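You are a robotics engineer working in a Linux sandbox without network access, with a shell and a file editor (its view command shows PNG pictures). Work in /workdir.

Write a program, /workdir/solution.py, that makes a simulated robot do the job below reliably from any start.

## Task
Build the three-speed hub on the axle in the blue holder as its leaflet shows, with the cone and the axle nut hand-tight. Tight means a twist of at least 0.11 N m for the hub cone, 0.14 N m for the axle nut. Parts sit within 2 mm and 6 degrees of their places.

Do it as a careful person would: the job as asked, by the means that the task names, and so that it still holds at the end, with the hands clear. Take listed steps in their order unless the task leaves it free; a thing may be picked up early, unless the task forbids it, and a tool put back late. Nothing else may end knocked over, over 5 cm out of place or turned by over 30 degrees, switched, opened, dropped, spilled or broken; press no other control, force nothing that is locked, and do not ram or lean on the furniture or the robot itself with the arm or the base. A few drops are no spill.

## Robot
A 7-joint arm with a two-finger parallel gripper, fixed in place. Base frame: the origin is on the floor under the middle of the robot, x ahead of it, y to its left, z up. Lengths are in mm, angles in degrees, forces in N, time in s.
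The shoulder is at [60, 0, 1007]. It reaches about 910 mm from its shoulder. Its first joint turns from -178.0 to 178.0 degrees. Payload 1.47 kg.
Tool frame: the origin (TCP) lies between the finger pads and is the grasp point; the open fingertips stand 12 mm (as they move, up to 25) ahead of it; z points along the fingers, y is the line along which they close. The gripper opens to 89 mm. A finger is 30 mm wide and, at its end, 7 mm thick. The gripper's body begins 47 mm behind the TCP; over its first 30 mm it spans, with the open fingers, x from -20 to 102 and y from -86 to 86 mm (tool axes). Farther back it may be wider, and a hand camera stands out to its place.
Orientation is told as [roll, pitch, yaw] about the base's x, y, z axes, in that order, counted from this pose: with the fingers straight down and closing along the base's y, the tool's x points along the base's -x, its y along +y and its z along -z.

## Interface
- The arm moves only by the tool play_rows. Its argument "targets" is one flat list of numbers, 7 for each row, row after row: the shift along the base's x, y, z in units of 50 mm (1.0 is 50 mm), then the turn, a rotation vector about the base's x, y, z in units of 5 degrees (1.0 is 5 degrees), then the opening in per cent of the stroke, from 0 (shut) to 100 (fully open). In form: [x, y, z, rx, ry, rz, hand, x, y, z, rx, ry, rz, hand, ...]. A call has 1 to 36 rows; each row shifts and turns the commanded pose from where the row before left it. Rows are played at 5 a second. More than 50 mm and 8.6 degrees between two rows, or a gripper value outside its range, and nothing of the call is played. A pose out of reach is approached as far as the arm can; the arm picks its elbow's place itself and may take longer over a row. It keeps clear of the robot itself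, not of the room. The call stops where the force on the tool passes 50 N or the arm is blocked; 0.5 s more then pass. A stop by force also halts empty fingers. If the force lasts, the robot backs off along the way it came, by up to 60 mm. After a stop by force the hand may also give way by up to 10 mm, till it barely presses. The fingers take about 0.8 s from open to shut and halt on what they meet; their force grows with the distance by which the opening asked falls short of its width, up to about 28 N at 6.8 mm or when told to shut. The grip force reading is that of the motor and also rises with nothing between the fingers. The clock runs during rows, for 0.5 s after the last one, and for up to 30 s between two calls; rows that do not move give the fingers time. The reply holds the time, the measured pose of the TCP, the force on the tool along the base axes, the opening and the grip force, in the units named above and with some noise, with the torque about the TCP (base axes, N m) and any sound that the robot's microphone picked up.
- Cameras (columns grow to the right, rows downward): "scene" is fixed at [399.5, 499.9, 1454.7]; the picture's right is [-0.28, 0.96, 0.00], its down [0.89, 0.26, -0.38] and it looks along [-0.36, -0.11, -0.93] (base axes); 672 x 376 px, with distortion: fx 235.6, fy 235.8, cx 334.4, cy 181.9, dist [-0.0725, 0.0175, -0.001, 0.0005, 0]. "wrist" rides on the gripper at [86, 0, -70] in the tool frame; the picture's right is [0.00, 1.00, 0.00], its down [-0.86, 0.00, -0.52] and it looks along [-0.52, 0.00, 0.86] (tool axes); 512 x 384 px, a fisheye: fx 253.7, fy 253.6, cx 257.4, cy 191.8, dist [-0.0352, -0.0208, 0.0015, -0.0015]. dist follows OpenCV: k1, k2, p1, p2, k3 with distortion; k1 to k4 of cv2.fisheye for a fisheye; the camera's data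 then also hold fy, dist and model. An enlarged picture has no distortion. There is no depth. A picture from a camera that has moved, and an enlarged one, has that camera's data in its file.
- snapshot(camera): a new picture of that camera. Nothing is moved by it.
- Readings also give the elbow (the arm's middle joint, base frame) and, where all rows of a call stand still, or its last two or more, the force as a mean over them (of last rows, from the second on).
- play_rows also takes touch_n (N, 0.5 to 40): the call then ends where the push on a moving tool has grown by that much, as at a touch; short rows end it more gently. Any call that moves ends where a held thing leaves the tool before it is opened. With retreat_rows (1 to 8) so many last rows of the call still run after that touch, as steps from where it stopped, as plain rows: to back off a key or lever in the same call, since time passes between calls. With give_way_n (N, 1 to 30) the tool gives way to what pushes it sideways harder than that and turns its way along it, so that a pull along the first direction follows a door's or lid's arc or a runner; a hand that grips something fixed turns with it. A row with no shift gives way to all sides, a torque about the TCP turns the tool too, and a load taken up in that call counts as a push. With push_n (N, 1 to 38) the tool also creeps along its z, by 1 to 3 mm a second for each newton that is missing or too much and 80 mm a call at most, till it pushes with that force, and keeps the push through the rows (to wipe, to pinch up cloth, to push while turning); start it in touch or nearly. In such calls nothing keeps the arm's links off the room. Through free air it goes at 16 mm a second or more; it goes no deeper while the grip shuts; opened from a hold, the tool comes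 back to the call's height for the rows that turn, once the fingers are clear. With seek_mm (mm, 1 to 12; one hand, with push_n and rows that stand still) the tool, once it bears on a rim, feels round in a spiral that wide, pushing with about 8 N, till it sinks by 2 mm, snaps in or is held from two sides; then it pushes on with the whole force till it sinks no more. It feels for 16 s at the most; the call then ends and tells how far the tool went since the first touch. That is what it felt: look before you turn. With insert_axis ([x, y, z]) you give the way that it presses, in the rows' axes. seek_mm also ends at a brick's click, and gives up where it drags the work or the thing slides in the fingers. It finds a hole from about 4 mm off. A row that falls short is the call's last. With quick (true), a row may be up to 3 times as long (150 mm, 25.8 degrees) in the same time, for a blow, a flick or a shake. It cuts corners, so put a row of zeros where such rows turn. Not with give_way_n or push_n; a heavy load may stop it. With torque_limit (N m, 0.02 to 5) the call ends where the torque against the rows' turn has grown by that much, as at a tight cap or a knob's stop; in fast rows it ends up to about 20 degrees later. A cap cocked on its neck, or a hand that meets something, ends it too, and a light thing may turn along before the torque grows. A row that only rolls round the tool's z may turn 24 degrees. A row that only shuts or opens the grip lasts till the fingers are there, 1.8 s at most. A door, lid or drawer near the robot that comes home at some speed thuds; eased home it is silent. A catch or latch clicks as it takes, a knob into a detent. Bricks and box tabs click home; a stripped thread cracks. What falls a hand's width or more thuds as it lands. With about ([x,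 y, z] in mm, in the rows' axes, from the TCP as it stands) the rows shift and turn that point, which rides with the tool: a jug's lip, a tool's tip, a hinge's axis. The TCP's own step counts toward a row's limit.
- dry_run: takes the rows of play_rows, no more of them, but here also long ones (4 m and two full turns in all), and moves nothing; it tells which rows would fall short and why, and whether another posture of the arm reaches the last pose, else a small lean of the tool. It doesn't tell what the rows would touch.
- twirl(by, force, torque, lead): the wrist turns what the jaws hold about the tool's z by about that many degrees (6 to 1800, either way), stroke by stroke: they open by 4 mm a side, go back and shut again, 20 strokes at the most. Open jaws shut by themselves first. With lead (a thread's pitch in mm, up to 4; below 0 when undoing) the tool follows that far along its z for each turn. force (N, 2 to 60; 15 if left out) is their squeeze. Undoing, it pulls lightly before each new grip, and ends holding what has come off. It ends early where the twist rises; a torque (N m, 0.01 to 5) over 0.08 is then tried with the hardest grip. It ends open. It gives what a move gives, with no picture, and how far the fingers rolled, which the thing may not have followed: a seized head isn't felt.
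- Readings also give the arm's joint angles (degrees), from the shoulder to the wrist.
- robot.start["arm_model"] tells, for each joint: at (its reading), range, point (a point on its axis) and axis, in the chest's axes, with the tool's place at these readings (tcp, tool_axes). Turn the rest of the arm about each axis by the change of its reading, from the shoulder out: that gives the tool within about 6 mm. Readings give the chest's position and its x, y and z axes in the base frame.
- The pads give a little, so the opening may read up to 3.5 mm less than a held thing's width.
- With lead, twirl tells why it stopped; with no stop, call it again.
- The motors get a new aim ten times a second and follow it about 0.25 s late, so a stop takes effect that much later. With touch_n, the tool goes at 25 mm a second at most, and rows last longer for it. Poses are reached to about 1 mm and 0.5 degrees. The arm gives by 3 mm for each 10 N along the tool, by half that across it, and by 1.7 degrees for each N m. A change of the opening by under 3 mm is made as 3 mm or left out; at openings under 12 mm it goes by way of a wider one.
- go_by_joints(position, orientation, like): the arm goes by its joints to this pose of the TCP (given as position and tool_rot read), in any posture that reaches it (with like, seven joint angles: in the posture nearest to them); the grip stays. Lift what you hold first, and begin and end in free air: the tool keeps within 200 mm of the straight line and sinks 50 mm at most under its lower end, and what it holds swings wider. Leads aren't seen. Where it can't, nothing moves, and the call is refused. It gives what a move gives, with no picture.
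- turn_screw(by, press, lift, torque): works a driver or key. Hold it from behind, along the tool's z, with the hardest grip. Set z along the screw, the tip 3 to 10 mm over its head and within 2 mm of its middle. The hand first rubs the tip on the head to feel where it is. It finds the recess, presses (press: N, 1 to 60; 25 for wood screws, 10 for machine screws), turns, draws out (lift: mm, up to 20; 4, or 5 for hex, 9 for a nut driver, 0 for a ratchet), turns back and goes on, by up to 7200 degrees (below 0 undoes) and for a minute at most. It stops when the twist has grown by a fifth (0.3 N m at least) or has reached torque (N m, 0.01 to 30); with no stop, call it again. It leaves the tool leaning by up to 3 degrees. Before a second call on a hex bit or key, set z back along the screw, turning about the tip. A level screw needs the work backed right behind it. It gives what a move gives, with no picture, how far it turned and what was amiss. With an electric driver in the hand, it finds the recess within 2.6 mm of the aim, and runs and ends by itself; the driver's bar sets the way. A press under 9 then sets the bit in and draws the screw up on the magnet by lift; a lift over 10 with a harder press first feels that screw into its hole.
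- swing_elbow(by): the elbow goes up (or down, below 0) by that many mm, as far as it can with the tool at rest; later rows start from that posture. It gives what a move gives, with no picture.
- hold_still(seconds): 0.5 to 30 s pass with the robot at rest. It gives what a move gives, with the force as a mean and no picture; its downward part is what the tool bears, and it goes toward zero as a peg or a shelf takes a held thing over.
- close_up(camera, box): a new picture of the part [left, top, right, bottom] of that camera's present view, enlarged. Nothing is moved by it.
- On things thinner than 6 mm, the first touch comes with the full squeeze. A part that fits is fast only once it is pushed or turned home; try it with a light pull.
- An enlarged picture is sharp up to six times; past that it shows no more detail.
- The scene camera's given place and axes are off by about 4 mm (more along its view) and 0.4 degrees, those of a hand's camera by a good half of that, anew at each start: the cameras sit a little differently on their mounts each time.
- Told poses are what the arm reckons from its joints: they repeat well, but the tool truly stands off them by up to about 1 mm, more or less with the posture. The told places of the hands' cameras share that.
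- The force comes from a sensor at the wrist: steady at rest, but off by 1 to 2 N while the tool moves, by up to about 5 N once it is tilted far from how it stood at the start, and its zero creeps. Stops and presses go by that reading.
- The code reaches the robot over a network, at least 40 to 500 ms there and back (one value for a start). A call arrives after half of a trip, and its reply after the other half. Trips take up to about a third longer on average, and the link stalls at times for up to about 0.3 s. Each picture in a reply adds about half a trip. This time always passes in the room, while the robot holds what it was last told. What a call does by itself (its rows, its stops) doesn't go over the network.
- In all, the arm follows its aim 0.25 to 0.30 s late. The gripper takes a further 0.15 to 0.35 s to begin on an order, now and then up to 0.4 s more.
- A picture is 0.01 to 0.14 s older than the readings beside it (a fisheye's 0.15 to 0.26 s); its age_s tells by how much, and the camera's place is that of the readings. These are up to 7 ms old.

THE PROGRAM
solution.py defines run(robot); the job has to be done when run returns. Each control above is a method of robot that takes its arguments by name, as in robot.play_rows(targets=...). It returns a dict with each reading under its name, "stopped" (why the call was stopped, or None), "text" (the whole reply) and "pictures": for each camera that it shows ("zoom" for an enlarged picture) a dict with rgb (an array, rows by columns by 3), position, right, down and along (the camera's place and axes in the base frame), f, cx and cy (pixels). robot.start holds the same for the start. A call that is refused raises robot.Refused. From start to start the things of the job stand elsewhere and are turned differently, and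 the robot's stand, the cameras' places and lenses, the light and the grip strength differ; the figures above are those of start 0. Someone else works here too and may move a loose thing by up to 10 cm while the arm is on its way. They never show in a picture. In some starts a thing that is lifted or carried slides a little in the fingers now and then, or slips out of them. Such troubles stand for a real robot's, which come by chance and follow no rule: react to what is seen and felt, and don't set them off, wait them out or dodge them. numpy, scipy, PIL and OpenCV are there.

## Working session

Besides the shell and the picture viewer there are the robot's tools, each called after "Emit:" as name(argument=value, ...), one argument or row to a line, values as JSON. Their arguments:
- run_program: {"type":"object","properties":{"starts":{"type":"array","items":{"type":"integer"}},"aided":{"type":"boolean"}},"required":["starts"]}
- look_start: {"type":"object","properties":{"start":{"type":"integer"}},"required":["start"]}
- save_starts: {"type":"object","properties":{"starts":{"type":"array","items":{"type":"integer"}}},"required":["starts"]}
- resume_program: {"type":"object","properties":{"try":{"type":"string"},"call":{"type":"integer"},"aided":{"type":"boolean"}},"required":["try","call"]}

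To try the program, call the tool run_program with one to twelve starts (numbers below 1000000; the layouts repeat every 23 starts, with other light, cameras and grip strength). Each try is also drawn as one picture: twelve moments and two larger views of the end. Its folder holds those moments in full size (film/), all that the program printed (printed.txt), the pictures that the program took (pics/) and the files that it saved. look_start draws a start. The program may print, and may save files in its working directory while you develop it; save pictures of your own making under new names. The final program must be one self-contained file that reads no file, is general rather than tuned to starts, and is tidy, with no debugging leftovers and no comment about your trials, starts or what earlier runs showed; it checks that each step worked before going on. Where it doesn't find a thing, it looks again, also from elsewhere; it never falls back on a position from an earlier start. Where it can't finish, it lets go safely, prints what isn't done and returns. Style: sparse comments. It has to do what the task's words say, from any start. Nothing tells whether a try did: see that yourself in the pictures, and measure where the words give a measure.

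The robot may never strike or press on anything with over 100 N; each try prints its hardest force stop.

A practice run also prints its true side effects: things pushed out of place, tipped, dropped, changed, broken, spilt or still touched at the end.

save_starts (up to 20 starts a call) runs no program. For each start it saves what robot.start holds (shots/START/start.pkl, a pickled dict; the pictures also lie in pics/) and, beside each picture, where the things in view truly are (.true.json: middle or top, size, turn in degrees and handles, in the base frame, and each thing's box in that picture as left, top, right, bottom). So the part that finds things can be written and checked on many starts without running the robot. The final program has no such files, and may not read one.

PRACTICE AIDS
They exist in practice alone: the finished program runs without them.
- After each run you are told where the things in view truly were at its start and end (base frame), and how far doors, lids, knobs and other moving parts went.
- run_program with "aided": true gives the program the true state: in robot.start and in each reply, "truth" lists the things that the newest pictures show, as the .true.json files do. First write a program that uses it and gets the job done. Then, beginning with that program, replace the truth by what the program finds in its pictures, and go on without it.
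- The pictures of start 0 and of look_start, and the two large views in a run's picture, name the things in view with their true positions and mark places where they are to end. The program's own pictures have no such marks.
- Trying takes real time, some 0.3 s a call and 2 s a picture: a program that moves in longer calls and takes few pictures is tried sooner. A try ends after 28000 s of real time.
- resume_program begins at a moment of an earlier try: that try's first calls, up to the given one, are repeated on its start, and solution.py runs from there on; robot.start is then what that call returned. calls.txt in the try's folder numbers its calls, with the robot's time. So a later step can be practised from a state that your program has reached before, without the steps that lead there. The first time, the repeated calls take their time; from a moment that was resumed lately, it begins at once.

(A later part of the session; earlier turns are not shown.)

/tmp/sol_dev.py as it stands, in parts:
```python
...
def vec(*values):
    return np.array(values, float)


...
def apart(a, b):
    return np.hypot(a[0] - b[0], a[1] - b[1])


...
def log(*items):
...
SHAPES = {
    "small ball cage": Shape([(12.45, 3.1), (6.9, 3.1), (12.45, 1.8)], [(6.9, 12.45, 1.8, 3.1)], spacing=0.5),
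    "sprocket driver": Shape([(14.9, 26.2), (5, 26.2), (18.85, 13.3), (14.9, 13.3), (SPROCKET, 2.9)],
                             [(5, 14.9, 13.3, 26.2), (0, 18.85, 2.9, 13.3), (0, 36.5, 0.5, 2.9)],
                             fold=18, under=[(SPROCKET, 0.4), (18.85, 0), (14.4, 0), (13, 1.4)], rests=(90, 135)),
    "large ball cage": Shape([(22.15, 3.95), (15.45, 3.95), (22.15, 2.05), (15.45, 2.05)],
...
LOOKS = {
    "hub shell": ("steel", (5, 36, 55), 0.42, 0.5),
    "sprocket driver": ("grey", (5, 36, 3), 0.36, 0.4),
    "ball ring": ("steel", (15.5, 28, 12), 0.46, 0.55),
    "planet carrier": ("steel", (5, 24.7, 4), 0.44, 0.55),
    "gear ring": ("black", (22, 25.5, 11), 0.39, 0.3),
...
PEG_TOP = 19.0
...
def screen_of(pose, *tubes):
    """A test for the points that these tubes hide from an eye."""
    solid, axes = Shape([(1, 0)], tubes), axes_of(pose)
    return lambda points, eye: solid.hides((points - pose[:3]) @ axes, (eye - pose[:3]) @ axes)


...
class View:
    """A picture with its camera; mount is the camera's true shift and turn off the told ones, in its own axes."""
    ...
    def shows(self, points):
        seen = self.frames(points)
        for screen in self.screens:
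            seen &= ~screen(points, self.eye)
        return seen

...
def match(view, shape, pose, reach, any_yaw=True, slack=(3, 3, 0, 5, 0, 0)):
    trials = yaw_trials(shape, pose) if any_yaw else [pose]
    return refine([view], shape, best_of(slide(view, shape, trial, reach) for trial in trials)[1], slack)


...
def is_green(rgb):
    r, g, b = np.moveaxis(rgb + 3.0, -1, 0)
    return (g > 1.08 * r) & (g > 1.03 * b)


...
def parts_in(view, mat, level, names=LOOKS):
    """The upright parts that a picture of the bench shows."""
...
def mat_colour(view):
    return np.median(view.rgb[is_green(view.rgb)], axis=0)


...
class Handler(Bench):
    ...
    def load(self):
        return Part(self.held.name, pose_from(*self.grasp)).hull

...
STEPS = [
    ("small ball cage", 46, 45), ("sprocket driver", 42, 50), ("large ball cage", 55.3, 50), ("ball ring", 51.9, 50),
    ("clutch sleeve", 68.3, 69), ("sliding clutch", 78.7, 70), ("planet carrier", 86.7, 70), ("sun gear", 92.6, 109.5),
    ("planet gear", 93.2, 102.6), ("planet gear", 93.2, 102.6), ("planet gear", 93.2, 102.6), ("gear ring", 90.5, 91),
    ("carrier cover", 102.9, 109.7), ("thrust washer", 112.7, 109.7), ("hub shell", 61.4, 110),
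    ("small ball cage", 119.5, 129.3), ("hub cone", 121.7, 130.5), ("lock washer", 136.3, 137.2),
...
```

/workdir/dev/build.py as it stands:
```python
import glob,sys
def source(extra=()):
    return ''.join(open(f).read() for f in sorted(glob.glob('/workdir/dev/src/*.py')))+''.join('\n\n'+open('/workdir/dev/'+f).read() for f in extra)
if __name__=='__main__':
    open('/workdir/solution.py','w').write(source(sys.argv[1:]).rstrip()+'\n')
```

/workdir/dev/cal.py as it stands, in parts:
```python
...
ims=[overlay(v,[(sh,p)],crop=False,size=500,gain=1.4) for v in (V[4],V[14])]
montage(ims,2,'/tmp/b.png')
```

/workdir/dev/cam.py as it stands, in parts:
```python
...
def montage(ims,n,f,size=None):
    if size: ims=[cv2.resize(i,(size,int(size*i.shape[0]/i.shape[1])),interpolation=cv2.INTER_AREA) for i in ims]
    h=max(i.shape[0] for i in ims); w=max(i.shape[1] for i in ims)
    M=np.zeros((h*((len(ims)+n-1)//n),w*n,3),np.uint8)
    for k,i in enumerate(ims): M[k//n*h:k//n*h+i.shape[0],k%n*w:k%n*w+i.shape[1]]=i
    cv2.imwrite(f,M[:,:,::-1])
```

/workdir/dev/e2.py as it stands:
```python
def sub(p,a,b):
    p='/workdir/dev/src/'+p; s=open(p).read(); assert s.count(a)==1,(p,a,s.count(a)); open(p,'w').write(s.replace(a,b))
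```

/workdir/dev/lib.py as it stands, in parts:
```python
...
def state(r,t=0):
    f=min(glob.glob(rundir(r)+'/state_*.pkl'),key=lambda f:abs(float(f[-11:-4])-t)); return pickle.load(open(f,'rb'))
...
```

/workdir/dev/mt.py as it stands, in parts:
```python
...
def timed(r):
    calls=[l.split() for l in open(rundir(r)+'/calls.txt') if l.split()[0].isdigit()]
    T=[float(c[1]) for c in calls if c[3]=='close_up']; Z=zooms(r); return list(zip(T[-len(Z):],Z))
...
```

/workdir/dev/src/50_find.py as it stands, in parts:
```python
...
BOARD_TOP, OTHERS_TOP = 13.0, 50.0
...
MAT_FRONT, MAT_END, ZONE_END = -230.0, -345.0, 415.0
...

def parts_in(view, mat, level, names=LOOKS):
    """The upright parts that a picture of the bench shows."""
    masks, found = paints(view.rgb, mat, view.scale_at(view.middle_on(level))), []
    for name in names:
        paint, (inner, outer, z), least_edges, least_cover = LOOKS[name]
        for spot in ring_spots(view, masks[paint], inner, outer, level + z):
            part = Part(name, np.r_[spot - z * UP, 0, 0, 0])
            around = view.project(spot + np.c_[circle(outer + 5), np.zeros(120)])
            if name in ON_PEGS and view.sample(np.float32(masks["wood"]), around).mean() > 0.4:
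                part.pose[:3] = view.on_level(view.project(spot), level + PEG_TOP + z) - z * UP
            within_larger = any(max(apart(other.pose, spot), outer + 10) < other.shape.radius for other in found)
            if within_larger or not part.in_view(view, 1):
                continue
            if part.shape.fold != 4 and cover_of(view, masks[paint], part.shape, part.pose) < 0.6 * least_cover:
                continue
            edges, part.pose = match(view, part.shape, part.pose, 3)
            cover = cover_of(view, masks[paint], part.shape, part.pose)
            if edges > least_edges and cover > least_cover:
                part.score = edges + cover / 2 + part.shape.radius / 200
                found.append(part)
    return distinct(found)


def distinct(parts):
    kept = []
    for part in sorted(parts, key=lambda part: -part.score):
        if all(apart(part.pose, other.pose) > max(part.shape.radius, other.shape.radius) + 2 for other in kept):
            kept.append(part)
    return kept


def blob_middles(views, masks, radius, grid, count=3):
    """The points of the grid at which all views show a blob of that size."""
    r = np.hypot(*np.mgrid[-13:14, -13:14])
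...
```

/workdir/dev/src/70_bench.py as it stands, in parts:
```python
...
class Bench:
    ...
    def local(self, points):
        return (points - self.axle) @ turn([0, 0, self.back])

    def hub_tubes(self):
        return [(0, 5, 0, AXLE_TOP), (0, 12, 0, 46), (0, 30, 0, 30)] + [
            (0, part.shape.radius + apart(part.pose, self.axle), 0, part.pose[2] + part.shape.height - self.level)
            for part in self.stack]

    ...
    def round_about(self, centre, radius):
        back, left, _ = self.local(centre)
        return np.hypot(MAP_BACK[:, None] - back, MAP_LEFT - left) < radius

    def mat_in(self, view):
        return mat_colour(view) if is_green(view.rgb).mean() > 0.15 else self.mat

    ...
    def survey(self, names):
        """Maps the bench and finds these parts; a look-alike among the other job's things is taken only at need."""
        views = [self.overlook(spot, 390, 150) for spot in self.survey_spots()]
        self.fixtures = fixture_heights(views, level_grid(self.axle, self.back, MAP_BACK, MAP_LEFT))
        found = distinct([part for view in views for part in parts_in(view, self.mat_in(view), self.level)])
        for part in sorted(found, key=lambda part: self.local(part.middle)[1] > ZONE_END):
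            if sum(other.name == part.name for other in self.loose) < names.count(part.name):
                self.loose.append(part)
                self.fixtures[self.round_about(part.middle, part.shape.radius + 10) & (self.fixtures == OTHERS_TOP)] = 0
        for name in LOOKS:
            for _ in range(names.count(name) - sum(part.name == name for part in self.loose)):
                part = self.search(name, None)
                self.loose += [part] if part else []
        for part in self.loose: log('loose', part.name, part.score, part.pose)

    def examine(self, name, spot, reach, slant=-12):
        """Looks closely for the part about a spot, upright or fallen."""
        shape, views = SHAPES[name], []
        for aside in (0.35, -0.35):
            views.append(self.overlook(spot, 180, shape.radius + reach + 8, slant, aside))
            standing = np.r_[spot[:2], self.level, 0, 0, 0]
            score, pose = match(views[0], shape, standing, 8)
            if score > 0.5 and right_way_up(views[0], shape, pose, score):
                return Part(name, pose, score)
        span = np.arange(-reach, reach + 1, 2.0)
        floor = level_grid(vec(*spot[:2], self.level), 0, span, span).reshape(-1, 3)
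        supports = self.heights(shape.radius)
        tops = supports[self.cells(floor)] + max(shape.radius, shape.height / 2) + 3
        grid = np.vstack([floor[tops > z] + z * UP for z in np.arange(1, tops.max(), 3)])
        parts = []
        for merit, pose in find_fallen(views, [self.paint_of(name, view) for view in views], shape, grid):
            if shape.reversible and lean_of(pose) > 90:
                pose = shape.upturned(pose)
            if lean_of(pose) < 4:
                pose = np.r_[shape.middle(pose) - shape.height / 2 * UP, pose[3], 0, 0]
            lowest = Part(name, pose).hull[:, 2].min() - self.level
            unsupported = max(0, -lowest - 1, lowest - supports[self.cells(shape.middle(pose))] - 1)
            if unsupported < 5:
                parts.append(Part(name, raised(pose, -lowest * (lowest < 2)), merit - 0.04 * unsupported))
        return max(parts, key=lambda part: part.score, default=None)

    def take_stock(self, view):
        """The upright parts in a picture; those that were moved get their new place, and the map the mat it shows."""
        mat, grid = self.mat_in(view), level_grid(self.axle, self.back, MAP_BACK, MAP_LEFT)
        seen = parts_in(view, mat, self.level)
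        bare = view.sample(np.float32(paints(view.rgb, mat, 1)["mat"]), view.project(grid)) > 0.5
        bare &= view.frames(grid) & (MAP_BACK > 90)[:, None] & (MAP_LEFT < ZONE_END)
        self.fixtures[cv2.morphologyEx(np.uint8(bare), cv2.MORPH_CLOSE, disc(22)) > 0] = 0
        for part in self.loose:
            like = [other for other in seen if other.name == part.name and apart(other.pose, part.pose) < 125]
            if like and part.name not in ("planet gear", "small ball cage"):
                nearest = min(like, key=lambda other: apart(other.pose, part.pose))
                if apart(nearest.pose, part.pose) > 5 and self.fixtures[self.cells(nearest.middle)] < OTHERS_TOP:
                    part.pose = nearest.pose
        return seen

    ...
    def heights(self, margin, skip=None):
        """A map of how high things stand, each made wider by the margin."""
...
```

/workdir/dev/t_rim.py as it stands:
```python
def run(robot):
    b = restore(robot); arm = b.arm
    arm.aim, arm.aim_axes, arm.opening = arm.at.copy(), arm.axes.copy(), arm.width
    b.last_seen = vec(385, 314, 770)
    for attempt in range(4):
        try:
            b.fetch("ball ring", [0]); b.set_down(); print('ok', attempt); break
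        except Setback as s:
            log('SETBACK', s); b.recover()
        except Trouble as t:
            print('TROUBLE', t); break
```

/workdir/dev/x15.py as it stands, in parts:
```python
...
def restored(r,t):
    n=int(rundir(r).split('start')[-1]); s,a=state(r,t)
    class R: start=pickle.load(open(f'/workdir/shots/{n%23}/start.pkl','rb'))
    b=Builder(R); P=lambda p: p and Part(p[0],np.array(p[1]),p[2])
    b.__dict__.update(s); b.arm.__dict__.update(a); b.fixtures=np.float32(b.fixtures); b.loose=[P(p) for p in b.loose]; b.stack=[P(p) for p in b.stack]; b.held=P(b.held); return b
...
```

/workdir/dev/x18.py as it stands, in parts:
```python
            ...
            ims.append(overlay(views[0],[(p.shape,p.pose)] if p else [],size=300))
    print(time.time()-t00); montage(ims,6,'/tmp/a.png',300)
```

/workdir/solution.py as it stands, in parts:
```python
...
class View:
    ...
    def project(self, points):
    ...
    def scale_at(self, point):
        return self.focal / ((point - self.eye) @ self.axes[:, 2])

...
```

```bash
cd /workdir/dev; cat > x30.py <<'E'
from x18 import *
def one(d):
    r=os.path.basename(d)
    try: st=state(r); m=st[1]['mount']; level=st[0]['level']; mat0=st[0]['mat']
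    except Exception: return []
    L=[]
    for l in open(d+'/log.txt'):
        if l.startswith('loose'): L.append((re.match(r'loose ([a-z ]+) ',l)[1],np.array(re.findall(r'\[(.*?)\]',l)[0].split(),float)))
        if l.startswith('STEP'): break
    if len(L)<17: return []
    if r=='054_start98': L.append(('small ball cage',vec(358.5,357,759.5)))
    S.distinct=lambda p:p; C=[]
    for t,f in timed(r)[6:14]:
        v=View(load(f),m); C+=S.parts_in(v,mat_colour(v) if is_green(v.rgb).mean()>.15 else mat0,level)
    out=[]
    for n,p in L:
        own=max([c.score for c in C if c.name==n and apart(c.pose,p)<6],default=0)
        for c in C:
            if c.name!=n and apart(c.pose,p)<max(c.shape.radius,SHAPES[n].radius)+2: out.append((round(float(own-c.score),2),r,n,round(float(own),2),c.name,round(float(c.score),2)))
    return out
if __name__=='__main__':
    import multiprocessing as mp
    R=sorted(x for o in mp.Pool(os.cpu_count()).map(one,sorted(sum((glob.glob('/workdir/runs/'+a+'*') for a in sys.argv[1:]),[])),1) for x in o)
    print(len(R))
    for x in R[:25]: print(*x)
E
nproc; timeout 560 python3 x30.py 054 053 048 047 046 044
```

```text
2
119
-0.09 054_start98 small ball cage 0.76 clutch sleeve 0.85
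-0.08 053_start98 small ball cage 0.77 clutch sleeve 0.85
0.01 048_start87 axle nut 1.11 lock washer 1.1
0.02 044_start55 axle nut 1.1 lock washer 1.08
0.05 044_start55 axle nut 1.1 lock washer 1.05
0.07 048_start87 axle nut 1.11 lock washer 1.04
0.26 044_start55 carrier cover 1.21 planet carrier 0.95
0.28 044_start55 carrier cover 1.21 planet carrier 0.94
0.29 046_start66 carrier cover 1.23 planet carrier 0.94
0.29 048_start87 planet gear 0.82 sun gear 0.53
0.3 048_start84 carrier cover 1.25 planet carrier 0.95
0.3 053_start98 carrier cover 1.28 planet carrier 0.98
0.31 044_start56 carrier cover 1.23 planet carrier 0.92
0.31 054_start98 carrier cover 1.29 planet carrier 0.98
0.32 044_start53 carrier cover 1.26 planet carrier 0.94
0.32 046_start62 carrier cover 1.26 planet carrier 0.93
0.32 046_start62 carrier cover 1.26 planet carrier 0.94
0.32 048_start87 carrier cover 1.27 planet carrier 0.95
0.33 046_start63 carrier cover 1.25 planet carrier 0.92
0.33 046_start65 carrier cover 1.27 planet carrier 0.94
0.33 048_start87 carrier cover 1.27 planet carrier 0.94
0.34 044_start49 carrier cover 1.26 planet carrier 0.91
0.34 046_start58 carrier cover 1.26 planet carrier 0.92
0.34 048_start72 carrier cover 1.27 planet carrier 0.94
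0.34 048_start78 carrier cover 1.29 planet carrier 0.95
```

```bash
cd /workdir/dev; python3 - <<'E'
from e2 import sub
sub('50_find.py','''                found.append(part)
    return distinct(found)


def distinct(parts):
    kept = []
    for part in sorted(parts, key=lambda part: -part.score):
        if all(apart(part.pose, other.pose) > max(part.shape.radius, other.shape.radius) + 2 for other in kept):
            kept.append(part)
    return kept
''','''                found.append(part)
    return sorted(found, key=lambda part: -part.score)


def distinct(parts, wanted=None):
    """The parts that overlap no earlier one; with wanted, no more of a kind than that list names."""
    kept = []
    for part in parts:
        if wanted and sum(other.name == part.name for other in kept) >= wanted.count(part.name):
            continue
        if all(apart(part.pose, other.pose) > max(part.shape.radius, other.shape.radius) + 2 for other in kept):
            kept.append(part)
    return kept
''')
sub('50_find.py','''def parts_in(view, mat, level, names=LOOKS):
    """The upright parts that a picture of the bench shows."""''','''def parts_in(view, mat, level):
    """What may be upright parts in a picture of the bench, the likeliest first."""''')
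sub('50_find.py','''    for name in names:
        paint, (inner, outer, z), least_edges, least_cover = LOOKS[name]
''','''    for name, (paint, (inner, outer, z), least_edges, least_cover) in LOOKS.items():
''')
sub('70_bench.py','''        found = distinct([part for view in views for part in parts_in(view, self.mat_in(view), self.level)])
        for part in sorted(found, key=lambda part: self.local(part.middle)[1] > ZONE_END):
            if sum(other.name == part.name for other in self.loose) < names.count(part.name):
                self.loose.append(part)
                self.fixtures[self.round_about(part.middle, part.shape.radius + 10) & (self.fixtures == OTHERS_TOP)] = 0
''','''        found = [part for view in views for part in parts_in(view, self.mat_in(view), self.level)]
        found.sort(key=lambda part: (self.local(part.middle)[1] > ZONE_END, -part.score))
        self.loose = distinct(found, names)
        for part in self.loose:
            self.fixtures[self.round_about(part.middle, part.shape.radius + 10) & (self.fixtures == OTHERS_TOP)] = 0
''')
sub('70_bench.py','''        seen = parts_in(view, mat, self.level)
''','''        seen = distinct(parts_in(view, mat, self.level))
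''')
sub('70_bench.py','''        supports = self.heights(shape.radius)
''','''        supports = self.heights(shape.radius)
        supports[supports == BOARD_TOP] = PEG_TOP
''')
E
grep -n 'parts_in\|distinct' src/*.py mock*.py | cut -c1-140
cat > x31.py <<'E'
"""survey assignment, new against logged"""
from x18 import *
def one(d):
    r=os.path.basename(d)
    try: st=state(r); m=st[1]['mount']; b=restored(r,0)
    except Exception as e: return r+' skip'
    L=[]
    for l in open(d+'/log.txt'):
        if l.startswith('loose'): L.append((re.match(r'loose ([a-z ]+) ',l)[1],np.array(re.findall(r'\[(.*?)\]',l)[0].split(),float)))
        if l.startswith('STEP'): break
    if len(L)<17: return r+' skip'
    it=iter([View(load(f),m) for t,f in timed(r)[6:14]])
    def look(*a):
        v=next(it); v.screens.append(screen_of(np.r_[b.axle,0,0,0],*b.hub_tubes())); return v
    b.overlook=look; b.loose=[]; b.stack=[]; b.search=lambda *a:None; b.survey([s[0] for s in STEPS])
    odd=[(p.name,p.pose[:3].round()) for p in b.loose if not any(n==p.name and apart(q,p.pose)<3 for n,q in L)]
    return f'{r} {len(L)} {len(b.loose)} {odd}' if odd or len(b.loose)!=19 else None
if __name__=='__main__':
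    import multiprocessing as mp
    R=mp.Pool(os.cpu_count()).map(one,sorted(sum((glob.glob('/workdir/runs/'+a+'*') for a in sys.argv[1:]),[])),1)
    print(len(R)); print('\n'.join(x for x in R if x))
E
timeout 560 python3 x31.py 054 053 048 047 046 044
```

```text
src/50_find.py:94:def parts_in(view, mat, level):
src/50_find.py:116:def distinct(parts, wanted=None):
src/70_bench.py:160:        found = [part for view in views for part in parts_in(view, self.mat_in(view), self.level)]
src/70_bench.py:162:        self.loose = distinct(found, names)
src/70_bench.py:201:        seen = distinct(parts_in(view, mat, self.level))
56
044_start55 19 18 []
046_start65 19 18 []
047_start69 skip
047_start70 skip
047_start71 skip
047_start72 skip
047_start73 skip
047_start74 skip
047_start75 skip
047_start76 skip
047_start77 skip
047_start78 skip
047_start79 skip
047_start80 skip
048_start88 19 18 []
054_start98 18 19 [('small ball cage', array([358., 356., 760.]))]
```

```bash
cd /workdir/dev; for r in 044_start55 046_start65 048_start88; do echo $r; sed -n '1,/^STEP/p' ../runs/$r/log.txt | grep '^examine' | cut -c1-110;  sed -n '1,/^STEP/p' ../runs/$r/log.txt | tail -2 | cut -c1-100; done; python3 resume.py 054_start96 113 t_rim.py
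```

```text
044_start55
loose sun gear 0.53 [739.70 53.06 739.00 11.03 0.00 0.00]
STEP 0 small ball cage t=75.0
046_start65
examine [479.88 -116.48 751.00] [479.54 -116.97 740.00 -0.56 0.00 0.00]
loose gear ring 0.82 [479.54 -116.97 740.00 -0.56 0.00 0.00]
STEP 0 small ball cage t=107.2
048_start88
examine [481.28 -115.92 751.70] [480.76 -117.00 740.70 0.00 0.00 0.00]
loose gear ring 0.86 [480.76 -117.00 740.70 0.00 0.00 0.00]
STEP 0 small ball cage t=106.2
054_start96 ['44', '112.9', 's', 'play_rows'] 112.9
```

Emit:
resume_program(
  try="054_start96",
  call=66,
)

```text
start 96: the program ran to its end; ended at 255 s after 39 calls; force stops 0; side effects: none; picture: runs/057_start96/film.png
truly, at the start (base frame, mm): small ball cage middle [45.0, 554.0, 761.0], turned -46.0 degrees; sprocket driver middle [239.0, 766.0, 753.0], turned 48.0 degrees; large ball cage middle [113.0, 720.0, 743.0], turned 104.0 degrees; ball ring middle [384.0, 352.0, 747.0], turned -158.0 degrees; clutch sleeve middle [323.0, 270.0, 745.0], turned -44.0 degrees; sliding clutch middle [231.0, 550.0, 744.0], turned -9.0 degrees; planet carrier middle [207.0, 654.0, 751.0], turned 53.0 degrees; sun gear middle [97.0, 655.0, 744.0], turned 72.0 degrees; planet gear middle [429.0, 525.0, 744.0], turned -112.0 degrees; planet gear middle [513.0, 209.0, 744.0], turned 151.0 degrees; planet gear middle [269.0, 583.0, 744.0], turned 78.0 degrees; gear ring middle [300.0, 420.0, 746.0], turned -175.0 degrees; carrier cover middle [682.0, 415.0, 745.0], turned -73.0 degrees; thrust washer middle [109.0, 488.0, 760.0], turned -46.0 degrees; hub shell middle [480.0, 429.0, 774.0], turned -85.0 degrees; small ball cage middle [77.0, 521.0, 761.0], turned -46.0 degrees
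truly, at the end (base frame, mm): small ball cage middle [45.0, 554.0, 761.0], turned -46.0 degrees; sprocket driver middle [239.0, 766.0, 753.0], turned 48.0 degrees; large ball cage middle [113.0, 720.0, 743.0], turned 104.0 degrees; ball ring middle [400.0, 328.0, 747.0], turned -7.0 degrees; clutch sleeve middle [323.0, 270.0, 745.0], turned -44.0 degrees; sliding clutch middle [231.0, 550.0, 744.0], turned -9.0 degrees; planet carrier middle [207.0, 654.0, 751.0], turned 53.0 degrees; sun gear middle [97.0, 655.0, 744.0], turned 72.0 degrees; planet gear middle [429.0, 525.0, 744.0], turned -112.0 degrees; planet gear middle [513.0, 209.0, 744.0], turned 151.0 degrees; planet gear middle [269.0, 583.0, 744.0], turned 78.0 degrees; gear ring middle [300.0, 420.0, 746.0], turned -175.0 degrees; carrier cover middle [682.0, 415.0, 745.0], turned -73.0 degrees; thrust washer middle [109.0, 488.0, 760.0], turned -46.0 degrees; hub shell middle [480.0, 429.0, 774.0], turned -85.0 degrees; small ball cage middle [77.0, 521.0, 761.0], turned -46.0 degrees
ok 0
```

```bash
cd /workdir/dev; python3 - <<'E'
from x18 import *
r='044_start55'; m=state(r)[1]['mount']; b=restored(r,0); T=timed(r); print([t for t,f in T[:18]])
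k=max(i for i,(t,f) in enumerate(T) if t<=75.6)
for lo in {6,k-7}:
    it=iter([View(load(f),m) for t,f in T[lo:lo+8]])
    def look(*a):
        v=next(it); v.screens.append(screen_of(np.r_[b.axle,0,0,0],*b.hub_tubes())); return v
    b.overlook=look; b.loose=[]; b.stack=[]; b.search=lambda n,*a:print('missing',n); b.survey([s[0] for s in STEPS]); print(lo,len(b.loose))
E
grep '^loose' ../runs/044_start55/log.txt | cut -c1-60 | tail -6; python3 final.py; cp ../solution.py solution_058.py; rm -rf src_058; cp -r src src_058; wc -l ../solution.py; grep -n 'log(\|open(\|pickle\|truth' ../solution.py; python3 mock.py 036_start24 2>&1 | tail -3; cmp ../solution.py solution_058.py
```

```text
[6.1, 12.3, 21.4, 25.7, 29.9, 34.2, 39.8, 54.4, 57.3, 60.4, 63.5, 66.4, 69.4, 72.5, 75.4, 102.0, 110.5, 117.9]
missing hub shell
6 18
7 19
loose planet gear 0.86 [526.11 -136.98 739.00 10.55 0.00 0.0
loose planet gear 0.83 [420.50 -200.81 739.00 -1.67 0.00 0.0
loose small ball cage 0.82 [578.03 46.70 758.00 0.00 0.00 0.
loose planet gear 0.79 [441.23 -172.58 739.00 9.87 0.00 0.00
loose small ball cage 0.77 [545.69 14.22 758.00 0.00 0.00 0.
loose sun gear 0.53 [739.70 53.06 739.00 11.03 0.00 0.00]
1855 lines
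1855 ../solution.py
355:        return np.log(smooth + 20)
776:    ratio = np.log((cv2.GaussianBlur(rgb.astype(np.float32), (0, 0), 0.8) + 2) / np.float32(mat + 2))
The hub cone stands a twist of 0.16 N m.
The axle nut stands a twist of 0.22 N m.
ok 340 calls 705 s sim 16 s cpu
```

Emit:
run_program(
  starts=[102,103,104,105,106,107,108,109,110,111,112,113],
)

```text
start 102: the program ran to its end; ended at 1217 s after 564 calls; force stops 0; side effects: none; picture: runs/058_start102/film.png
truly, at the start (base frame, mm): small ball cage middle [616.0, 97.0, 761.0], turned -135.0 degrees; sprocket driver middle [672.0, -214.0, 753.0], turned 76.0 degrees; large ball cage middle [663.0, -31.0, 743.0], turned 26.0 degrees; ball ring middle [783.0, -37.0, 747.0], turned 42.0 degrees; sliding clutch middle [589.0, -323.0, 744.0], turned -98.0 degrees; planet carrier middle [742.0, 113.0, 751.0], turned 132.0 degrees; sun gear middle [483.0, -155.0, 744.0], turned 6.0 degrees; planet gear middle [208.0, -305.0, 744.0], turned -79.0 degrees; planet gear middle [469.0, -98.0, 744.0], turned 69.0 degrees; planet gear middle [523.0, -141.0, 744.0], turned -73.0 degrees; gear ring middle [422.0, -132.0, 746.0], turned -115.0 degrees; carrier cover middle [734.0, -131.0, 745.0], turned -26.0 degrees; thrust washer middle [551.0, 33.0, 760.0], turned -135.0 degrees; hub shell middle [383.0, -269.0, 774.0], turned -146.0 degrees; small ball cage middle [584.0, 65.0, 761.0], turned -135.0 degrees; hub cone middle [282.0, -280.0, 747.0], turned 159.0 degrees
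truly, at the end (base frame, mm): sprocket driver middle [548.0, -216.0, 795.0], turned 75.0 degrees; ball ring middle [548.0, -216.0, 799.0], turned 11.0 degrees; hub shell middle [549.0, -216.0, 835.0], turned -130.0 degrees; small ball cage middle [548.0, -216.0, 862.0], turned -166.0 degrees; lock washer middle [548.0, -215.0, 878.0], turned 173.0 degrees; hub cone middle [548.0, -216.0, 869.0], turned -173.0 degrees; axle nut middle [548.0, -216.0, 883.0], turned 35.0 degrees; hub leaflet middle [746.0, -384.0, 873.0], turned -135.0 degrees; long peg board middle [568.0, 48.0, 751.0], turned -135.0 degrees
sprocket driver: the part is not where it was
The hub cone stands a twist of 0.18 N m.
The axle nut stands a twist of 0.21 N m.
The hub is built; the cone and the axle nut are tight.

start 103: the program ran to its end; ended at 1247 s after 570 calls; force stops 0; side effects: none; picture: runs/058_start103/film.png
truly, at the start (base frame, mm): small ball cage middle [447.0, 407.0, 761.0], turned -75.0 degrees; sprocket driver middle [434.0, 510.0, 753.0], turned 92.0 degrees; large ball cage middle [704.0, 514.0, 743.0], turned -80.0 degrees; ball ring middle [575.0, 365.0, 747.0], turned -112.0 degrees; clutch sleeve middle [561.0, 428.0, 745.0], turned 26.0 degrees; sliding clutch middle [455.0, 116.0, 744.0], turned 76.0 degrees; planet carrier middle [679.0, 373.0, 751.0], turned 131.0 degrees; sun gear middle [513.0, 484.0, 744.0], turned 73.0 degrees; planet gear middle [443.0, 31.0, 744.0], turned -155.0 degrees; planet gear middle [567.0, -36.0, 744.0], turned 24.0 degrees; gear ring middle [684.0, 213.0, 746.0], turned 80.0 degrees; carrier cover middle [547.0, 80.0, 745.0], turned -57.0 degrees; thrust washer middle [471.0, 318.0, 760.0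], turned -75.0 degrees; hub shell middle [673.0, -76.0, 774.0], turned 158.0 degrees; small ball cage middle [459.0, 362.0, 761.0], turned -75.0 degrees; lock washer middle [483.0, 273.0, 760.0], turned -75.0 degrees
truly, at the end (base frame, mm): sprocket driver middle [590.0, 185.0, 795.0], turned 59.0 degrees; ball ring middle [590.0, 185.0, 799.0], turned -134.0 degrees; hub shell middle [590.0, 184.0, 835.0], turned -176.0 degrees; small ball cage middle [590.0, 185.0, 862.0], turned -125.0 degrees; lock washer middle [590.0, 185.0, 878.0], turned -121.0 degrees; hub cone middle [590.0, 185.0, 869.0], turned 29.0 degrees; axle nut middle [590.0, 185.0, 883.0], turned 13.0 degrees; hub leaflet middle [839.0, 185.0, 873.0], turned -90.0 degrees; long peg board middle [465.0, 340.0, 751.0], turned -75.0 degrees
gear ring: the part slipped from the fingers
The hub cone stands a twist of 0.20 N m.
The axle nut stands a twist of 0.28 N m.
The hub is built; the cone and the axle nut are tight.

start 104: the program ran to its end; ended at 1140 s after 570 calls; force stops 0; side effects: none; picture: runs/058_start104/film.png
truly, at the start (base frame, mm): small ball cage middle [464.0, 546.0, 761.0], turned -87.0 degrees; sprocket driver middle [595.0, 429.0, 753.0], turned 107.0 degrees; large ball cage middle [697.0, 400.0, 743.0], turned -125.0 degrees; ball ring middle [712.0, 237.0, 747.0], turned 20.0 degrees; clutch sleeve middle [584.0, 204.0, 745.0], turned -131.0 degrees; sliding clutch middle [543.0, 130.0, 744.0], turned 20.0 degrees; planet carrier middle [523.0, 654.0, 751.0], turned -89.0 degrees; planet gear middle [450.0, 138.0, 744.0], turned 165.0 degrees; planet gear middle [511.0, 36.0, 744.0], turned -101.0 degrees; planet gear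 middle [716.0, 114.0, 744.0], turned -144.0 degrees; gear ring middle [513.0, 251.0, 746.0], turned -142.0 degrees; carrier cover middle [547.0, 334.0, 745.0], turned -13.0 degrees; thrust washer middle [469.0, 455.0, 760.0], turned -87.0 degrees; hub shell middle [689.0, 38.0, 774.0], turned -82.0 degrees; small ball cage middle [467.0, 500.0, 761.0], turned -87.0 degrees; lock washer middle [472.0, 409.0, 760.0], turned -87.0 degrees
truly, at the end (base frame, mm): sprocket driver middle [640.0, 285.0, 795.0], turned 91.0 degrees; hub shell middle [640.0, 285.0, 835.0], turned -59.0 degrees; small ball cage middle [640.0, 285.0, 862.0], turned -122.0 degrees; lock washer middle [640.0, 285.0, 878.0], turned 136.0 degrees; hub cone middle [640.0, 285.0, 869.0], turned -139.0 degrees; axle nut middle [640.0, 285.0, 883.0], turned 86.0 degrees; hub leaflet middle [890.0, 270.0, 873.0], turned -93.0 degrees; long peg board middle [468.0, 477.0, 751.0], turned -87.0 degrees
ball ring: the part has shifted in the fingers
The hub cone stands a twist of 0.20 N m.
The axle nut stands a twist of 0.27 N m.
The hub is built; the cone and the axle nut are tight.

start 105: the program ran to its end; ended at 1308 s after 577 calls; force stops 0; side effects: none; picture: runs/058_start105/film.png
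truly, at the start (base frame, mm): small ball cage middle [476.0, 386.0, 761.0], turned -82.0 degrees; sprocket driver middle [638.0, 443.0, 753.0], turned -18.0 degrees; large ball cage middle [553.0, 63.0, 743.0], turned 81.0 degrees; ball ring middle [713.0, 169.0, 747.0], turned -110.0 degrees; clutch sleeve middle [452.0, 196.0, 745.0], turned -50.0 degrees; sliding clutch middle [513.0, -1.0, 744.0], turned -152.0 degrees; planet carrier middle [742.0, 423.0, 751.0], turned -104.0 degrees; planet gear middle [750.0, 100.0, 744.0], turned 64.0 degrees; planet gear middle [609.0, -81.0, 744.0], turned 142.0 degrees; planet gear middle [466.0, 156.0, 744.0], turned -41.0 degrees; gear ring middle [532.0, 172.0, 746.0], turned -91.0 degrees; carrier cover middle [590.0, -17.0, 745.0], turned -122.0 degrees; thrust washer middle [488.0, 295.0, 760.0], turned -82.0 degrees; hub shell middle [725.0, -67.0, 774.0], turned -65.0 degrees; small ball cage middle [482.0, 340.0, 761.0], turned -82.0 degrees; lock washer middle [495.0, 249.0, 760.0], turned -82.0 degrees
truly, at the end (base frame, mm): sprocket driver middle [640.0, 185.0, 795.0], turned -39.0 degrees; ball ring middle [640.0, 185.0, 799.0], turned -117.0 degrees; hub shell middle [640.0, 185.0, 835.0], turned -42.0 degrees; small ball cage middle [640.0, 185.0, 862.0], turned -126.0 degrees; lock washer middle [640.0, 185.0, 878.0], turned -150.0 degrees; hub cone middle [640.0, 185.0, 869.0], turned -57.0 degrees; axle nut middle [640.0, 185.0, 883.0], turned 23.0 degrees; hub leaflet middle [900.0, 146.0, 873.0], turned -90.0 degrees; long peg board middle [485.0, 317.0, 751.0], turned -82.0 degrees
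The hub cone stands a twist of 0.18 N m.
The axle nut stands a twist of 0.24 N m.
The hub is built; the cone and the axle nut are tight.

start 106: the program ran to its end; ended at 1205 s after 566 calls; force stops 0; side effects: none; picture: runs/058_start106/film.png
truly, at the start (base frame, mm): small ball cage middle [598.0, -374.0, 761.0], turned 173.0 degrees; sprocket driver middle [535.0, -493.0, 753.0], turned -127.0 degrees; large ball cage middle [427.0, -448.0, 743.0], turned -65.0 degrees; ball ring middle [503.0, -619.0, 747.0], turned 114.0 degrees; clutch sleeve middle [404.0, -655.0, 745.0], turned 50.0 degrees; sliding clutch middle [289.0, -349.0, 744.0], turned -28.0 degrees; planet carrier middle [651.0, -569.0, 751.0], turned -139.0 degrees; sun gear middle [337.0, -414.0, 744.0], turned 146.0 degrees; planet gear middle [65.0, -600.0, 744.0], turned 64.0 degrees; planet gear middle [387.0, -384.0, 744.0], turned -110.0 degrees; planet gear middle [272.0, -658.0, 744.0], turned 121.0 degrees; gear ring middle [142.0, -602.0, 746.0], turned -150.0 degrees; carrier cover middle [56.0, -533.0, 745.0], turned 63.0 degrees; thrust washer middle [507.0, -362.0, 760.0], turned 173.0 degrees; hub shell middle [174.0, -503.0, 774.0], turned -27.0 degrees; small ball cage middle [552.0, -368.0, 761.0], turned 173.0 degrees
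truly, at the end (base frame, mm): sprocket driver middle [335.0, -540.0, 795.0], turned -144.0 degrees; hub shell middle [335.0, -540.0, 835.0], turned -13.0 degrees; small ball cage middle [335.0, -540.0, 862.0], turned 146.0 degrees; lock washer middle [335.0, -540.0, 878.0], turned 116.0 degrees; hub cone middle [335.0, -540.0, 869.0], turned -173.0 degrees; axle nut middle [335.0, -540.0, 883.0], turned -3.0 degrees; hub leaflet middle [335.0, -789.0, 873.0], turned 180.0 degrees; long peg board middle [529.0, -365.0, 751.0], turned 173.0 degrees
sliding clutch: the fingers did not close on the part
The hub cone stands a twist of 0.18 N m.
The axle nut stands a twist of 0.24 N m.
The hub is built; the cone and the axle nut are tight.

start 107: the program ran to its end; ended at 1208 s after 573 calls; force stops 0; side effects: none; picture: runs/058_start107/film.png
truly, at the start (base frame, mm): small ball cage middle [302.0, 338.0, 761.0], turned -43.0 degrees; sprocket driver middle [417.0, 394.0, 753.0], turned 136.0 degrees; large ball cage middle [506.0, 458.0, 743.0], turned 146.0 degrees; ball ring middle [372.0, 540.0, 747.0], turned -45.0 degrees; clutch sleeve middle [203.0, 371.0, 745.0], turned -81.0 degrees; sliding clutch middle [533.0, 387.0, 744.0], turned -2.0 degrees; planet carrier middle [525.0, 134.0, 751.0], turned -134.0 degrees; sun gear middle [302.0, 451.0, 744.0], turned 86.0 degrees; planet gear middle [590.0, 352.0, 744.0], turned -171.0 degrees; planet gear middle [597.0, 16.0, 744.0], turned 13.0 degrees; planet gear middle [758.0, 83.0, 744.0], turned 0.0 degrees; gear ring middle [657.0, 304.0, 746.0], turned -65.0 degrees; carrier cover middle [723.0, 30.0, 745.0], turned -134.0 degrees; thrust washer middle [369.0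, 275.0, 760.0], turned -43.0 degrees; hub shell middle [723.0, 226.0, 774.0], turned -133.0 degrees; small ball cage middle [335.0, 307.0, 761.0], turned -43.0 degrees
truly, at the end (base frame, mm): sprocket driver middle [569.0, 265.0, 795.0], turned 115.0 degrees; hub shell middle [569.0, 265.0, 835.0], turned -125.0 degrees; small ball cage middle [569.0, 265.0, 862.0], turned -61.0 degrees; lock washer middle [569.0, 266.0, 878.0], turned -103.0 degrees; hub cone middle [569.0, 265.0, 869.0], turned 34.0 degrees; axle nut middle [569.0, 265.0, 883.0], turned 26.0 degrees; hub leaflet middle [738.0, 453.0, 873.0], turned -45.0 degrees; long peg board middle [352.0, 291.0, 751.0], turned -43.0 degrees
The hub cone stands a twist of 0.22 N m.
axle nut: the part has shifted in the fingers
The axle nut stands a twist of 0.24 N m.
The hub is built; the cone and the axle nut are tight.

start 108: the program ran to its end; ended at 1171 s after 546 calls; force stops 0; side effects: none; picture: runs/058_start108/film.png
truly, at the start (base frame, mm): small ball cage middle [163.0, 464.0, 761.0], turned -74.0 degrees; sprocket driver middle [249.0, 608.0, 753.0], turned 46.0 degrees; large ball cage middle [327.0, 412.0, 743.0], turned -98.0 degrees; ball ring middle [274.0, 479.0, 747.0], turned 52.0 degrees; clutch sleeve middle [381.0, 667.0, 745.0], turned -39.0 degrees; sliding clutch middle [326.0, 312.0, 744.0], turned 111.0 degrees; planet carrier middle [528.0, 359.0, 751.0], turned -27.0 degrees; planet gear middle [335.0, 190.0, 744.0], turned 9.0 degrees; gear ring middle [569.0, 231.0, 746.0], turned -27.0 degrees; carrier cover middle [443.0, 171.0, 745.0], turned -75.0 degrees; thrust washer middle [188.0, 375.0, 760.0], turned -74.0 degrees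; hub shell middle [599.0, 33.0, 774.0], turned -81.0 degrees; small ball cage middle [175.0, 420.0, 761.0], turned -74.0 degrees; lock washer middle [200.0, 331.0, 760.0], turned -74.0 degrees; hub cone middle [464.0, 248.0, 747.0], turned 114.0 degrees; axle nut middle [424.0, 97.0, 744.0], turned 69.0 degrees
truly, at the end (base frame, mm): sprocket driver middle [428.0, 336.0, 795.0], turned 15.0 degrees; hub shell middle [428.0, 337.0, 835.0], turned -42.0 degrees; small ball cage middle [428.0, 336.0, 862.0], turned -105.0 degrees; lock washer middle [428.0, 336.0, 878.0], turned -102.0 degrees; hub cone middle [428.0, 336.0, 869.0], turned 125.0 degrees; axle nut middle [428.0, 336.0, 883.0], turned 44.0 degrees; hub leaflet middle [585.0, 515.0, 873.0], turned -47.0 degrees; long peg board middle [181.0, 397.0, 751.0], turned -74.0 degrees
gear ring: the part has shifted in the fingers
The hub cone stands a twist of 0.19 N m.
The axle nut stands a twist of 0.22 N m.
The hub is built; the cone and the axle nut are tight.

start 109: the program ran to its end; ended at 1176 s after 534 calls; force stops 0; side effects: none; picture: runs/058_start109/film.png
truly, at the start (base frame, mm): small ball cage middle [520.0, -353.0, 761.0], turned 178.0 degrees; sprocket driver middle [681.0, -461.0, 753.0], turned 23.0 degrees; large ball cage middle [347.0, -427.0, 743.0], turned -33.0 degrees; ball ring middle [497.0, -621.0, 747.0], turned 131.0 degrees; clutch sleeve middle [286.0, -470.0, 745.0], turned -17.0 degrees; sliding clutch middle [295.0, -625.0, 744.0], turned -49.0 degrees; planet carrier middle [634.0, -629.0, 751.0], turned -51.0 degrees; sun gear middle [440.0, -457.0, 744.0], turned 7.0 degrees; planet gear middle [238.0, -576.0, 744.0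], turned 8.0 degrees; planet gear middle [431.0, -603.0, 744.0], turned -9.0 degrees; planet gear middle [194.0, -363.0, 744.0], turned 51.0 degrees; gear ring middle [223.0, -485.0, 746.0], turned -35.0 degrees; carrier cover middle [178.0, -617.0, 745.0], turned 79.0 degrees; thrust washer middle [428.0, -349.0, 760.0], turned 178.0 degrees; hub shell middle [97.0, -422.0, 774.0], turned 72.0 degrees; small ball cage middle [474.0, -351.0, 761.0], turned 178.0 degrees
truly, at the end (base frame, mm): sprocket driver middle [335.0, -540.0, 795.0], turned 0.0 degrees; hub shell middle [336.0, -540.0, 835.0], turned 94.0 degrees; small ball cage middle [335.0, -539.0, 862.0], turned 152.0 degrees; lock washer middle [335.0, -540.0, 878.0], turned 114.0 degrees; hub cone middle [335.0, -540.0, 869.0], turned -160.0 degrees; axle nut middle [335.0, -540.0, 883.0], turned 172.0 degrees; hub leaflet middle [359.0, -791.0, 873.0], turned -179.0 degrees; long peg board middle [451.0, -350.0, 751.0], turned 178.0 degrees
carrier cover: the part is not where it was
The hub cone stands a twist of 0.20 N m.
The axle nut stands a twist of 0.26 N m.
The hub is built; the cone and the axle nut are tight.

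start 110: the program ran to its end; ended at 1275 s after 577 calls; force stops 0; side effects: none; picture: runs/058_start110/film.png
truly, at the start (base frame, mm): small ball cage middle [361.0, 166.0, 761.0], turned -48.0 degrees; sprocket driver middle [614.0, 400.0, 753.0], turned -157.0 degrees; large ball cage middle [517.0, 291.0, 743.0], turned -169.0 degrees; ball ring middle [597.0, -14.0, 747.0], turned 118.0 degrees; clutch sleeve middle [614.0, 279.0, 745.0], turned 92.0 degrees; sliding clutch middle [559.0, 208.0, 744.0], turned -178.0 degrees; planet carrier middle [491.0, 158.0, 751.0], turned -9.0 degrees; sun gear middle [544.0, 52.0, 744.0], turned -54.0 degrees; planet gear middle [686.0, 189.0, 744.0], turned -123.0 degrees; planet gear middle [842.0, 22.0, 744.0], turned 108.0 degrees; gear ring middle [629.0, -97.0, 746.0], turned 145.0 degrees; carrier cover middle [780.0, 77.0, 745.0], turned -14.0 degrees; thrust washer middle [423.0, 98.0, 760.0], turned -48.0 degrees; hub shell middle [803.0, -54.0, 774.0], turned 58.0 degrees; small ball cage middle [392.0, 132.0, 761.0], turned -48.0 degrees; lock washer middle [454.0, 64.0, 760.0], turned -48.0 degrees
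truly, at the end (base frame, mm): sprocket driver middle [640.0, 124.0, 795.0], turned 139.0 degrees; hub shell middle [640.0, 124.0, 835.0], turned 74.0 degrees; small ball cage middle [640.0, 124.0, 862.0], turned -32.0 degrees; lock washer middle [640.0, 124.0, 878.0], turned -26.0 degrees; hub cone middle [640.0, 124.0, 869.0], turned -145.0 degrees; axle nut middle [640.0, 124.0, 883.0], turned 5.0 degrees; hub leaflet middle [844.0, 227.0, 873.0], turned -44.0 degrees; long peg board middle [407.0, 115.0, 751.0], turned -48.0 degrees
sprocket driver: the part has shifted in the fingers
The hub cone stands a twist of 0.22 N m.
The axle nut stands a twist of 0.25 N m.
The hub is built; the cone and the axle nut are tight.

start 111: the program ran to its end; ended at 1219 s after 646 calls; force stops 0; side effects: none; picture: runs/058_start111/film.png
truly, at the start (base frame, mm): small ball cage middle [627.0, 136.0, 761.0], turned -127.0 degrees; sprocket driver middle [775.0, 118.0, 753.0], turned -117.0 degrees; large ball cage middle [758.0, -124.0, 743.0], turned -158.0 degrees; ball ring middle [431.0, -46.0, 747.0], turned -34.0 degrees; clutch sleeve middle [632.0, -283.0, 745.0], turned -90.0 degrees; sliding clutch middle [463.0, -279.0, 744.0], turned 149.0 degrees; planet carrier middle [660.0, -73.0, 751.0], turned -8.0 degrees; planet gear middle [281.0, -266.0, 744.0], turned -117.0 degrees; planet gear middle [543.0, -297.0, 744.0], turned 109.0 degrees; gear ring middle [480.0, -117.0, 746.0], turned 168.0 degrees; carrier cover middle [412.0, -173.0, 745.0], turned 67.0 degrees; thrust washer middle [572.0, 62.0, 760.0], turned -127.0 degrees; hub shell middle [485.0, -393.0, 774.0], turned -55.0 degrees; small ball cage middle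 [600.0, 99.0, 761.0], turned -127.0 degrees; lock washer middle [545.0, 25.0, 760.0], turned -127.0 degrees; hub cone middle [341.0, -214.0, 747.0], turned -67.0 degrees
truly, at the end (base frame, mm): sprocket driver middle [583.0, -181.0, 795.0], turned -145.0 degrees; hub shell middle [583.0, -181.0, 835.0], turned -31.0 degrees; small ball cage middle [583.0, -181.0, 862.0], turned -166.0 degrees; lock washer middle [583.0, -180.0, 878.0], turned -58.0 degrees; hub cone middle [583.0, -180.0, 869.0], turned -48.0 degrees; axle nut middle [583.0, -180.0, 883.0], turned -84.0 degrees; hub leaflet middle [724.0, -389.0, 873.0], turned -133.0 degrees; long peg board middle [586.0, 80.0, 751.0], turned -126.0 degrees
gear ring: the part has shifted in the fingers
gear ring: the part has shifted in the fingers
The hub cone stands a twist of 0.18 N m.
The axle nut stands a twist of 0.23 N m.
The hub is built; the cone and the axle nut are tight.

start 112: the program ran to its end; ended at 1093 s after 533 calls; force stops 0; side effects: none; picture: runs/058_start112/film.png
truly, at the start (base frame, mm): small ball cage middle [414.0, 273.0, 761.0], turned -83.0 degrees; sprocket driver middle [496.0, 369.0, 753.0], turned 118.0 degrees; large ball cage middle [632.0, 16.0, 743.0], turned -144.0 degrees; ball ring middle [519.0, 218.0, 747.0], turned -177.0 degrees; clutch sleeve middle [687.0, 281.0, 745.0], turned -113.0 degrees; sliding clutch middle [611.0, 171.0, 744.0], turned 8.0 degrees; planet carrier middle [465.0, 35.0, 751.0], turned 59.0 degrees; planet gear middle [356.0, 103.0, 744.0], turned -171.0 degrees; gear ring middle [428.0, -189.0, 746.0], turned 117.0 degrees; carrier cover middle [475.0, -72.0, 745.0], turned 88.0 degrees;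 thrust washer middle [424.0, 181.0, 760.0], turned -83.0 degrees; hub shell middle [574.0, -83.0, 774.0], turned 112.0 degrees; small ball cage middle [419.0, 227.0, 761.0], turned -83.0 degrees; lock washer middle [429.0, 136.0, 760.0], turned -83.0 degrees; hub cone middle [541.0, -240.0, 747.0], turned -170.0 degrees; axle nut middle [406.0, -89.0, 744.0], turned -69.0 degrees
truly, at the end (base frame, mm): sprocket driver middle [540.0, 35.0, 795.0], turned 85.0 degrees; ball ring middle [540.0, 35.0, 799.0], turned 152.0 degrees; hub shell middle [540.0, 34.0, 835.0], turned 125.0 degrees; small ball cage middle [540.0, 35.0, 862.0], turned -143.0 degrees; lock washer middle [540.0, 36.0, 878.0], turned -149.0 degrees; hub cone middle [540.0, 35.0, 869.0], turned -140.0 degrees; axle nut middle [540.0, 35.0, 883.0], turned -55.0 degrees; hub leaflet middle [789.0, 35.0, 873.0], turned -90.0 degrees; long peg board middle [422.0, 204.0, 751.0], turned -84.0 degrees
The hub cone stands a twist of 0.23 N m.
The axle nut stands a twist of 0.26 N m.
The hub is built; the cone and the axle nut are tight.

start 113: the program ran to its end; ended at 1126 s after 542 calls; force stops 0; side effects: none; picture: runs/058_start113/film.png
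truly, at the start (base frame, mm): small ball cage middle [590.0, 94.0, 761.0], turned -117.0 degrees; sprocket driver middle [479.0, -124.0, 753.0], turned -135.0 degrees; large ball cage middle [773.0, -103.0, 743.0], turned 68.0 degrees; ball ring middle [643.0, -81.0, 747.0], turned 105.0 degrees; clutch sleeve middle [861.0, 48.0, 745.0], turned 108.0 degrees; sliding clutch middle [744.0, 68.0, 744.0], turned -12.0 degrees; planet carrier middle [797.0, -13.0, 751.0], turned 18.0 degrees; sun gear middle [679.0, -141.0, 744.0], turned -93.0 degrees; planet gear middle [408.0, -167.0, 744.0], turned 174.0 degrees; planet gear middle [441.0, -210.0, 744.0], turned 2.0 degrees; planet gear middle [380.0, -200.0, 744.0], turned -105.0 degrees; gear ring middle [340.0, -137.0, 746.0], turned 52.0 degrees; carrier cover middle [571.0, -306.0, 745.0], turned 126.0 degrees; thrust washer middle [548.0, 12.0, 760.0], turned -117.0 degrees; hub shell middle [472.0, -390.0, 774.0], turned -54.0 degrees; small ball cage middle [569.0, 53.0, 761.0], turned -117.0 degrees
truly, at the end (base frame, mm): sprocket driver middle [583.0, -180.0, 795.0], turned -136.0 degrees; ball ring middle [583.0, -180.0, 799.0], turned 84.0 degrees; hub shell middle [583.0, -180.0, 835.0], turned -29.0 degrees; small ball cage middle [583.0, -180.0, 862.0], turned -164.0 degrees; lock washer middle [584.0, -181.0, 878.0], turned -177.0 degrees; hub cone middle [583.0, -180.0, 869.0], turned 80.0 degrees; axle nut middle [583.0, -180.0, 883.0], turned 91.0 degrees; hub leaflet middle [757.0, -362.0, 873.0], turned -134.0 degrees; long peg board middle [559.0, 32.0, 751.0], turned -117.0 degrees
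sprocket driver: the part is not where it was
The hub cone stands a twist of 0.18 N m.
The axle nut stands a twist of 0.31 N m.
The hub is built; the cone and the axle nut are tight.
```

```bash
cd /workdir/dev; cat > x32.py <<'E'
from x18 import *
AX={102:(548,-216),103:(590,185),104:(640,285),105:(640,185),106:(335,-540),107:(569,265),108:(428,336),109:(335,-540),110:(640,124),111:(583,-181),112:(540,35),113:(583,-180)}
ims=[]; ends=[]
for s,a in AX.items():
    r=f'058_start{s}'; H=[]
    for t,f in timed(r):
        v=View(load(f))
        if abs(v.eye[2]-996)<4 and abs(apart(v.eye,a)-86)<4:
            zs=np.arange(20,160,.5); d=np.linalg.norm(v.project(np.c_[np.tile(a,(len(zs),1)),740+zs])-256,axis=1); H.append((t,zs[d.argmin()],v.scale_at(vec(*a,840)),f))
    shell=min(H[8:],key=lambda h:h[2]); before=[h for h in H if h[0]<shell[0] and h[2]>shell[2]*1.1]
    thrust=before[-1]; ring=[h for h in before if h[1]<thrust[1]-12][-1]
    for h in (ring,thrust,H[-1]):
        im=np.ascontiguousarray(cv2.resize(load(h[3])['rgb'][::-1,::-1],(250,250))); cv2.putText(im,str(s),(5,22),0,.7,(255,255,0),2); ims.append(im)
    film=cv2.imread(f'/workdir/runs/{r}/film.png'); ends.append(film[400:590,960:1280])
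montage(ims,6,'/tmp/a.png',250)
cv2.imwrite('/tmp/b.png',np.vstack([np.hstack(ends[i:i+4]) for i in (0,4,8)]))
E
timeout 500 python3 x32.py; cmp ../solution.py solution_058.py && echo same; grep -n '#' ../solution.py | cut -c1-150
```

```text
same
64:# ---- Shapes ----
218:# Colour, the ring that it shows (inner, outer, z), least agreement of edges and of colour.
238:# Width at which it is held; heights over its foot of the fingers' lowest corner and of their edge at the grip.
257:# Width and height of the rim by which a fallen part is held, where that is not the middle of its usual hold.
293:# ---- Pictures ----
508:# ---- Arm ----
637:            # A row that falls short ends the call without counting as a stop.
729:# ---- Finding things ----
733:# The job's share of the mat, counted from the holder: to the back (front edge) and to the left (both ends).
974:# ---- The bench ----
1243:# ---- Handling ----
1281:        # The fingers pass midway between the flanges, and go in less deep the more they slant.
1388:            # Only the corners of the pads reach low enough for a washer that lies flat.
1517:# ---- Building ----
1519:# The leaflet's order: part, height of its foot when seated, lowest height for the fingertips.
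1528:# These are too wide to be guided by the axle, so a leaning hand takes them all the way down beside it.
1530:# A planet goes in a little wide of its pin's circle, or it may catch on the sun gear's edge.
1533:# Twist that counts as tight and the one aimed for; how far over its seat the thread stops the part.
```

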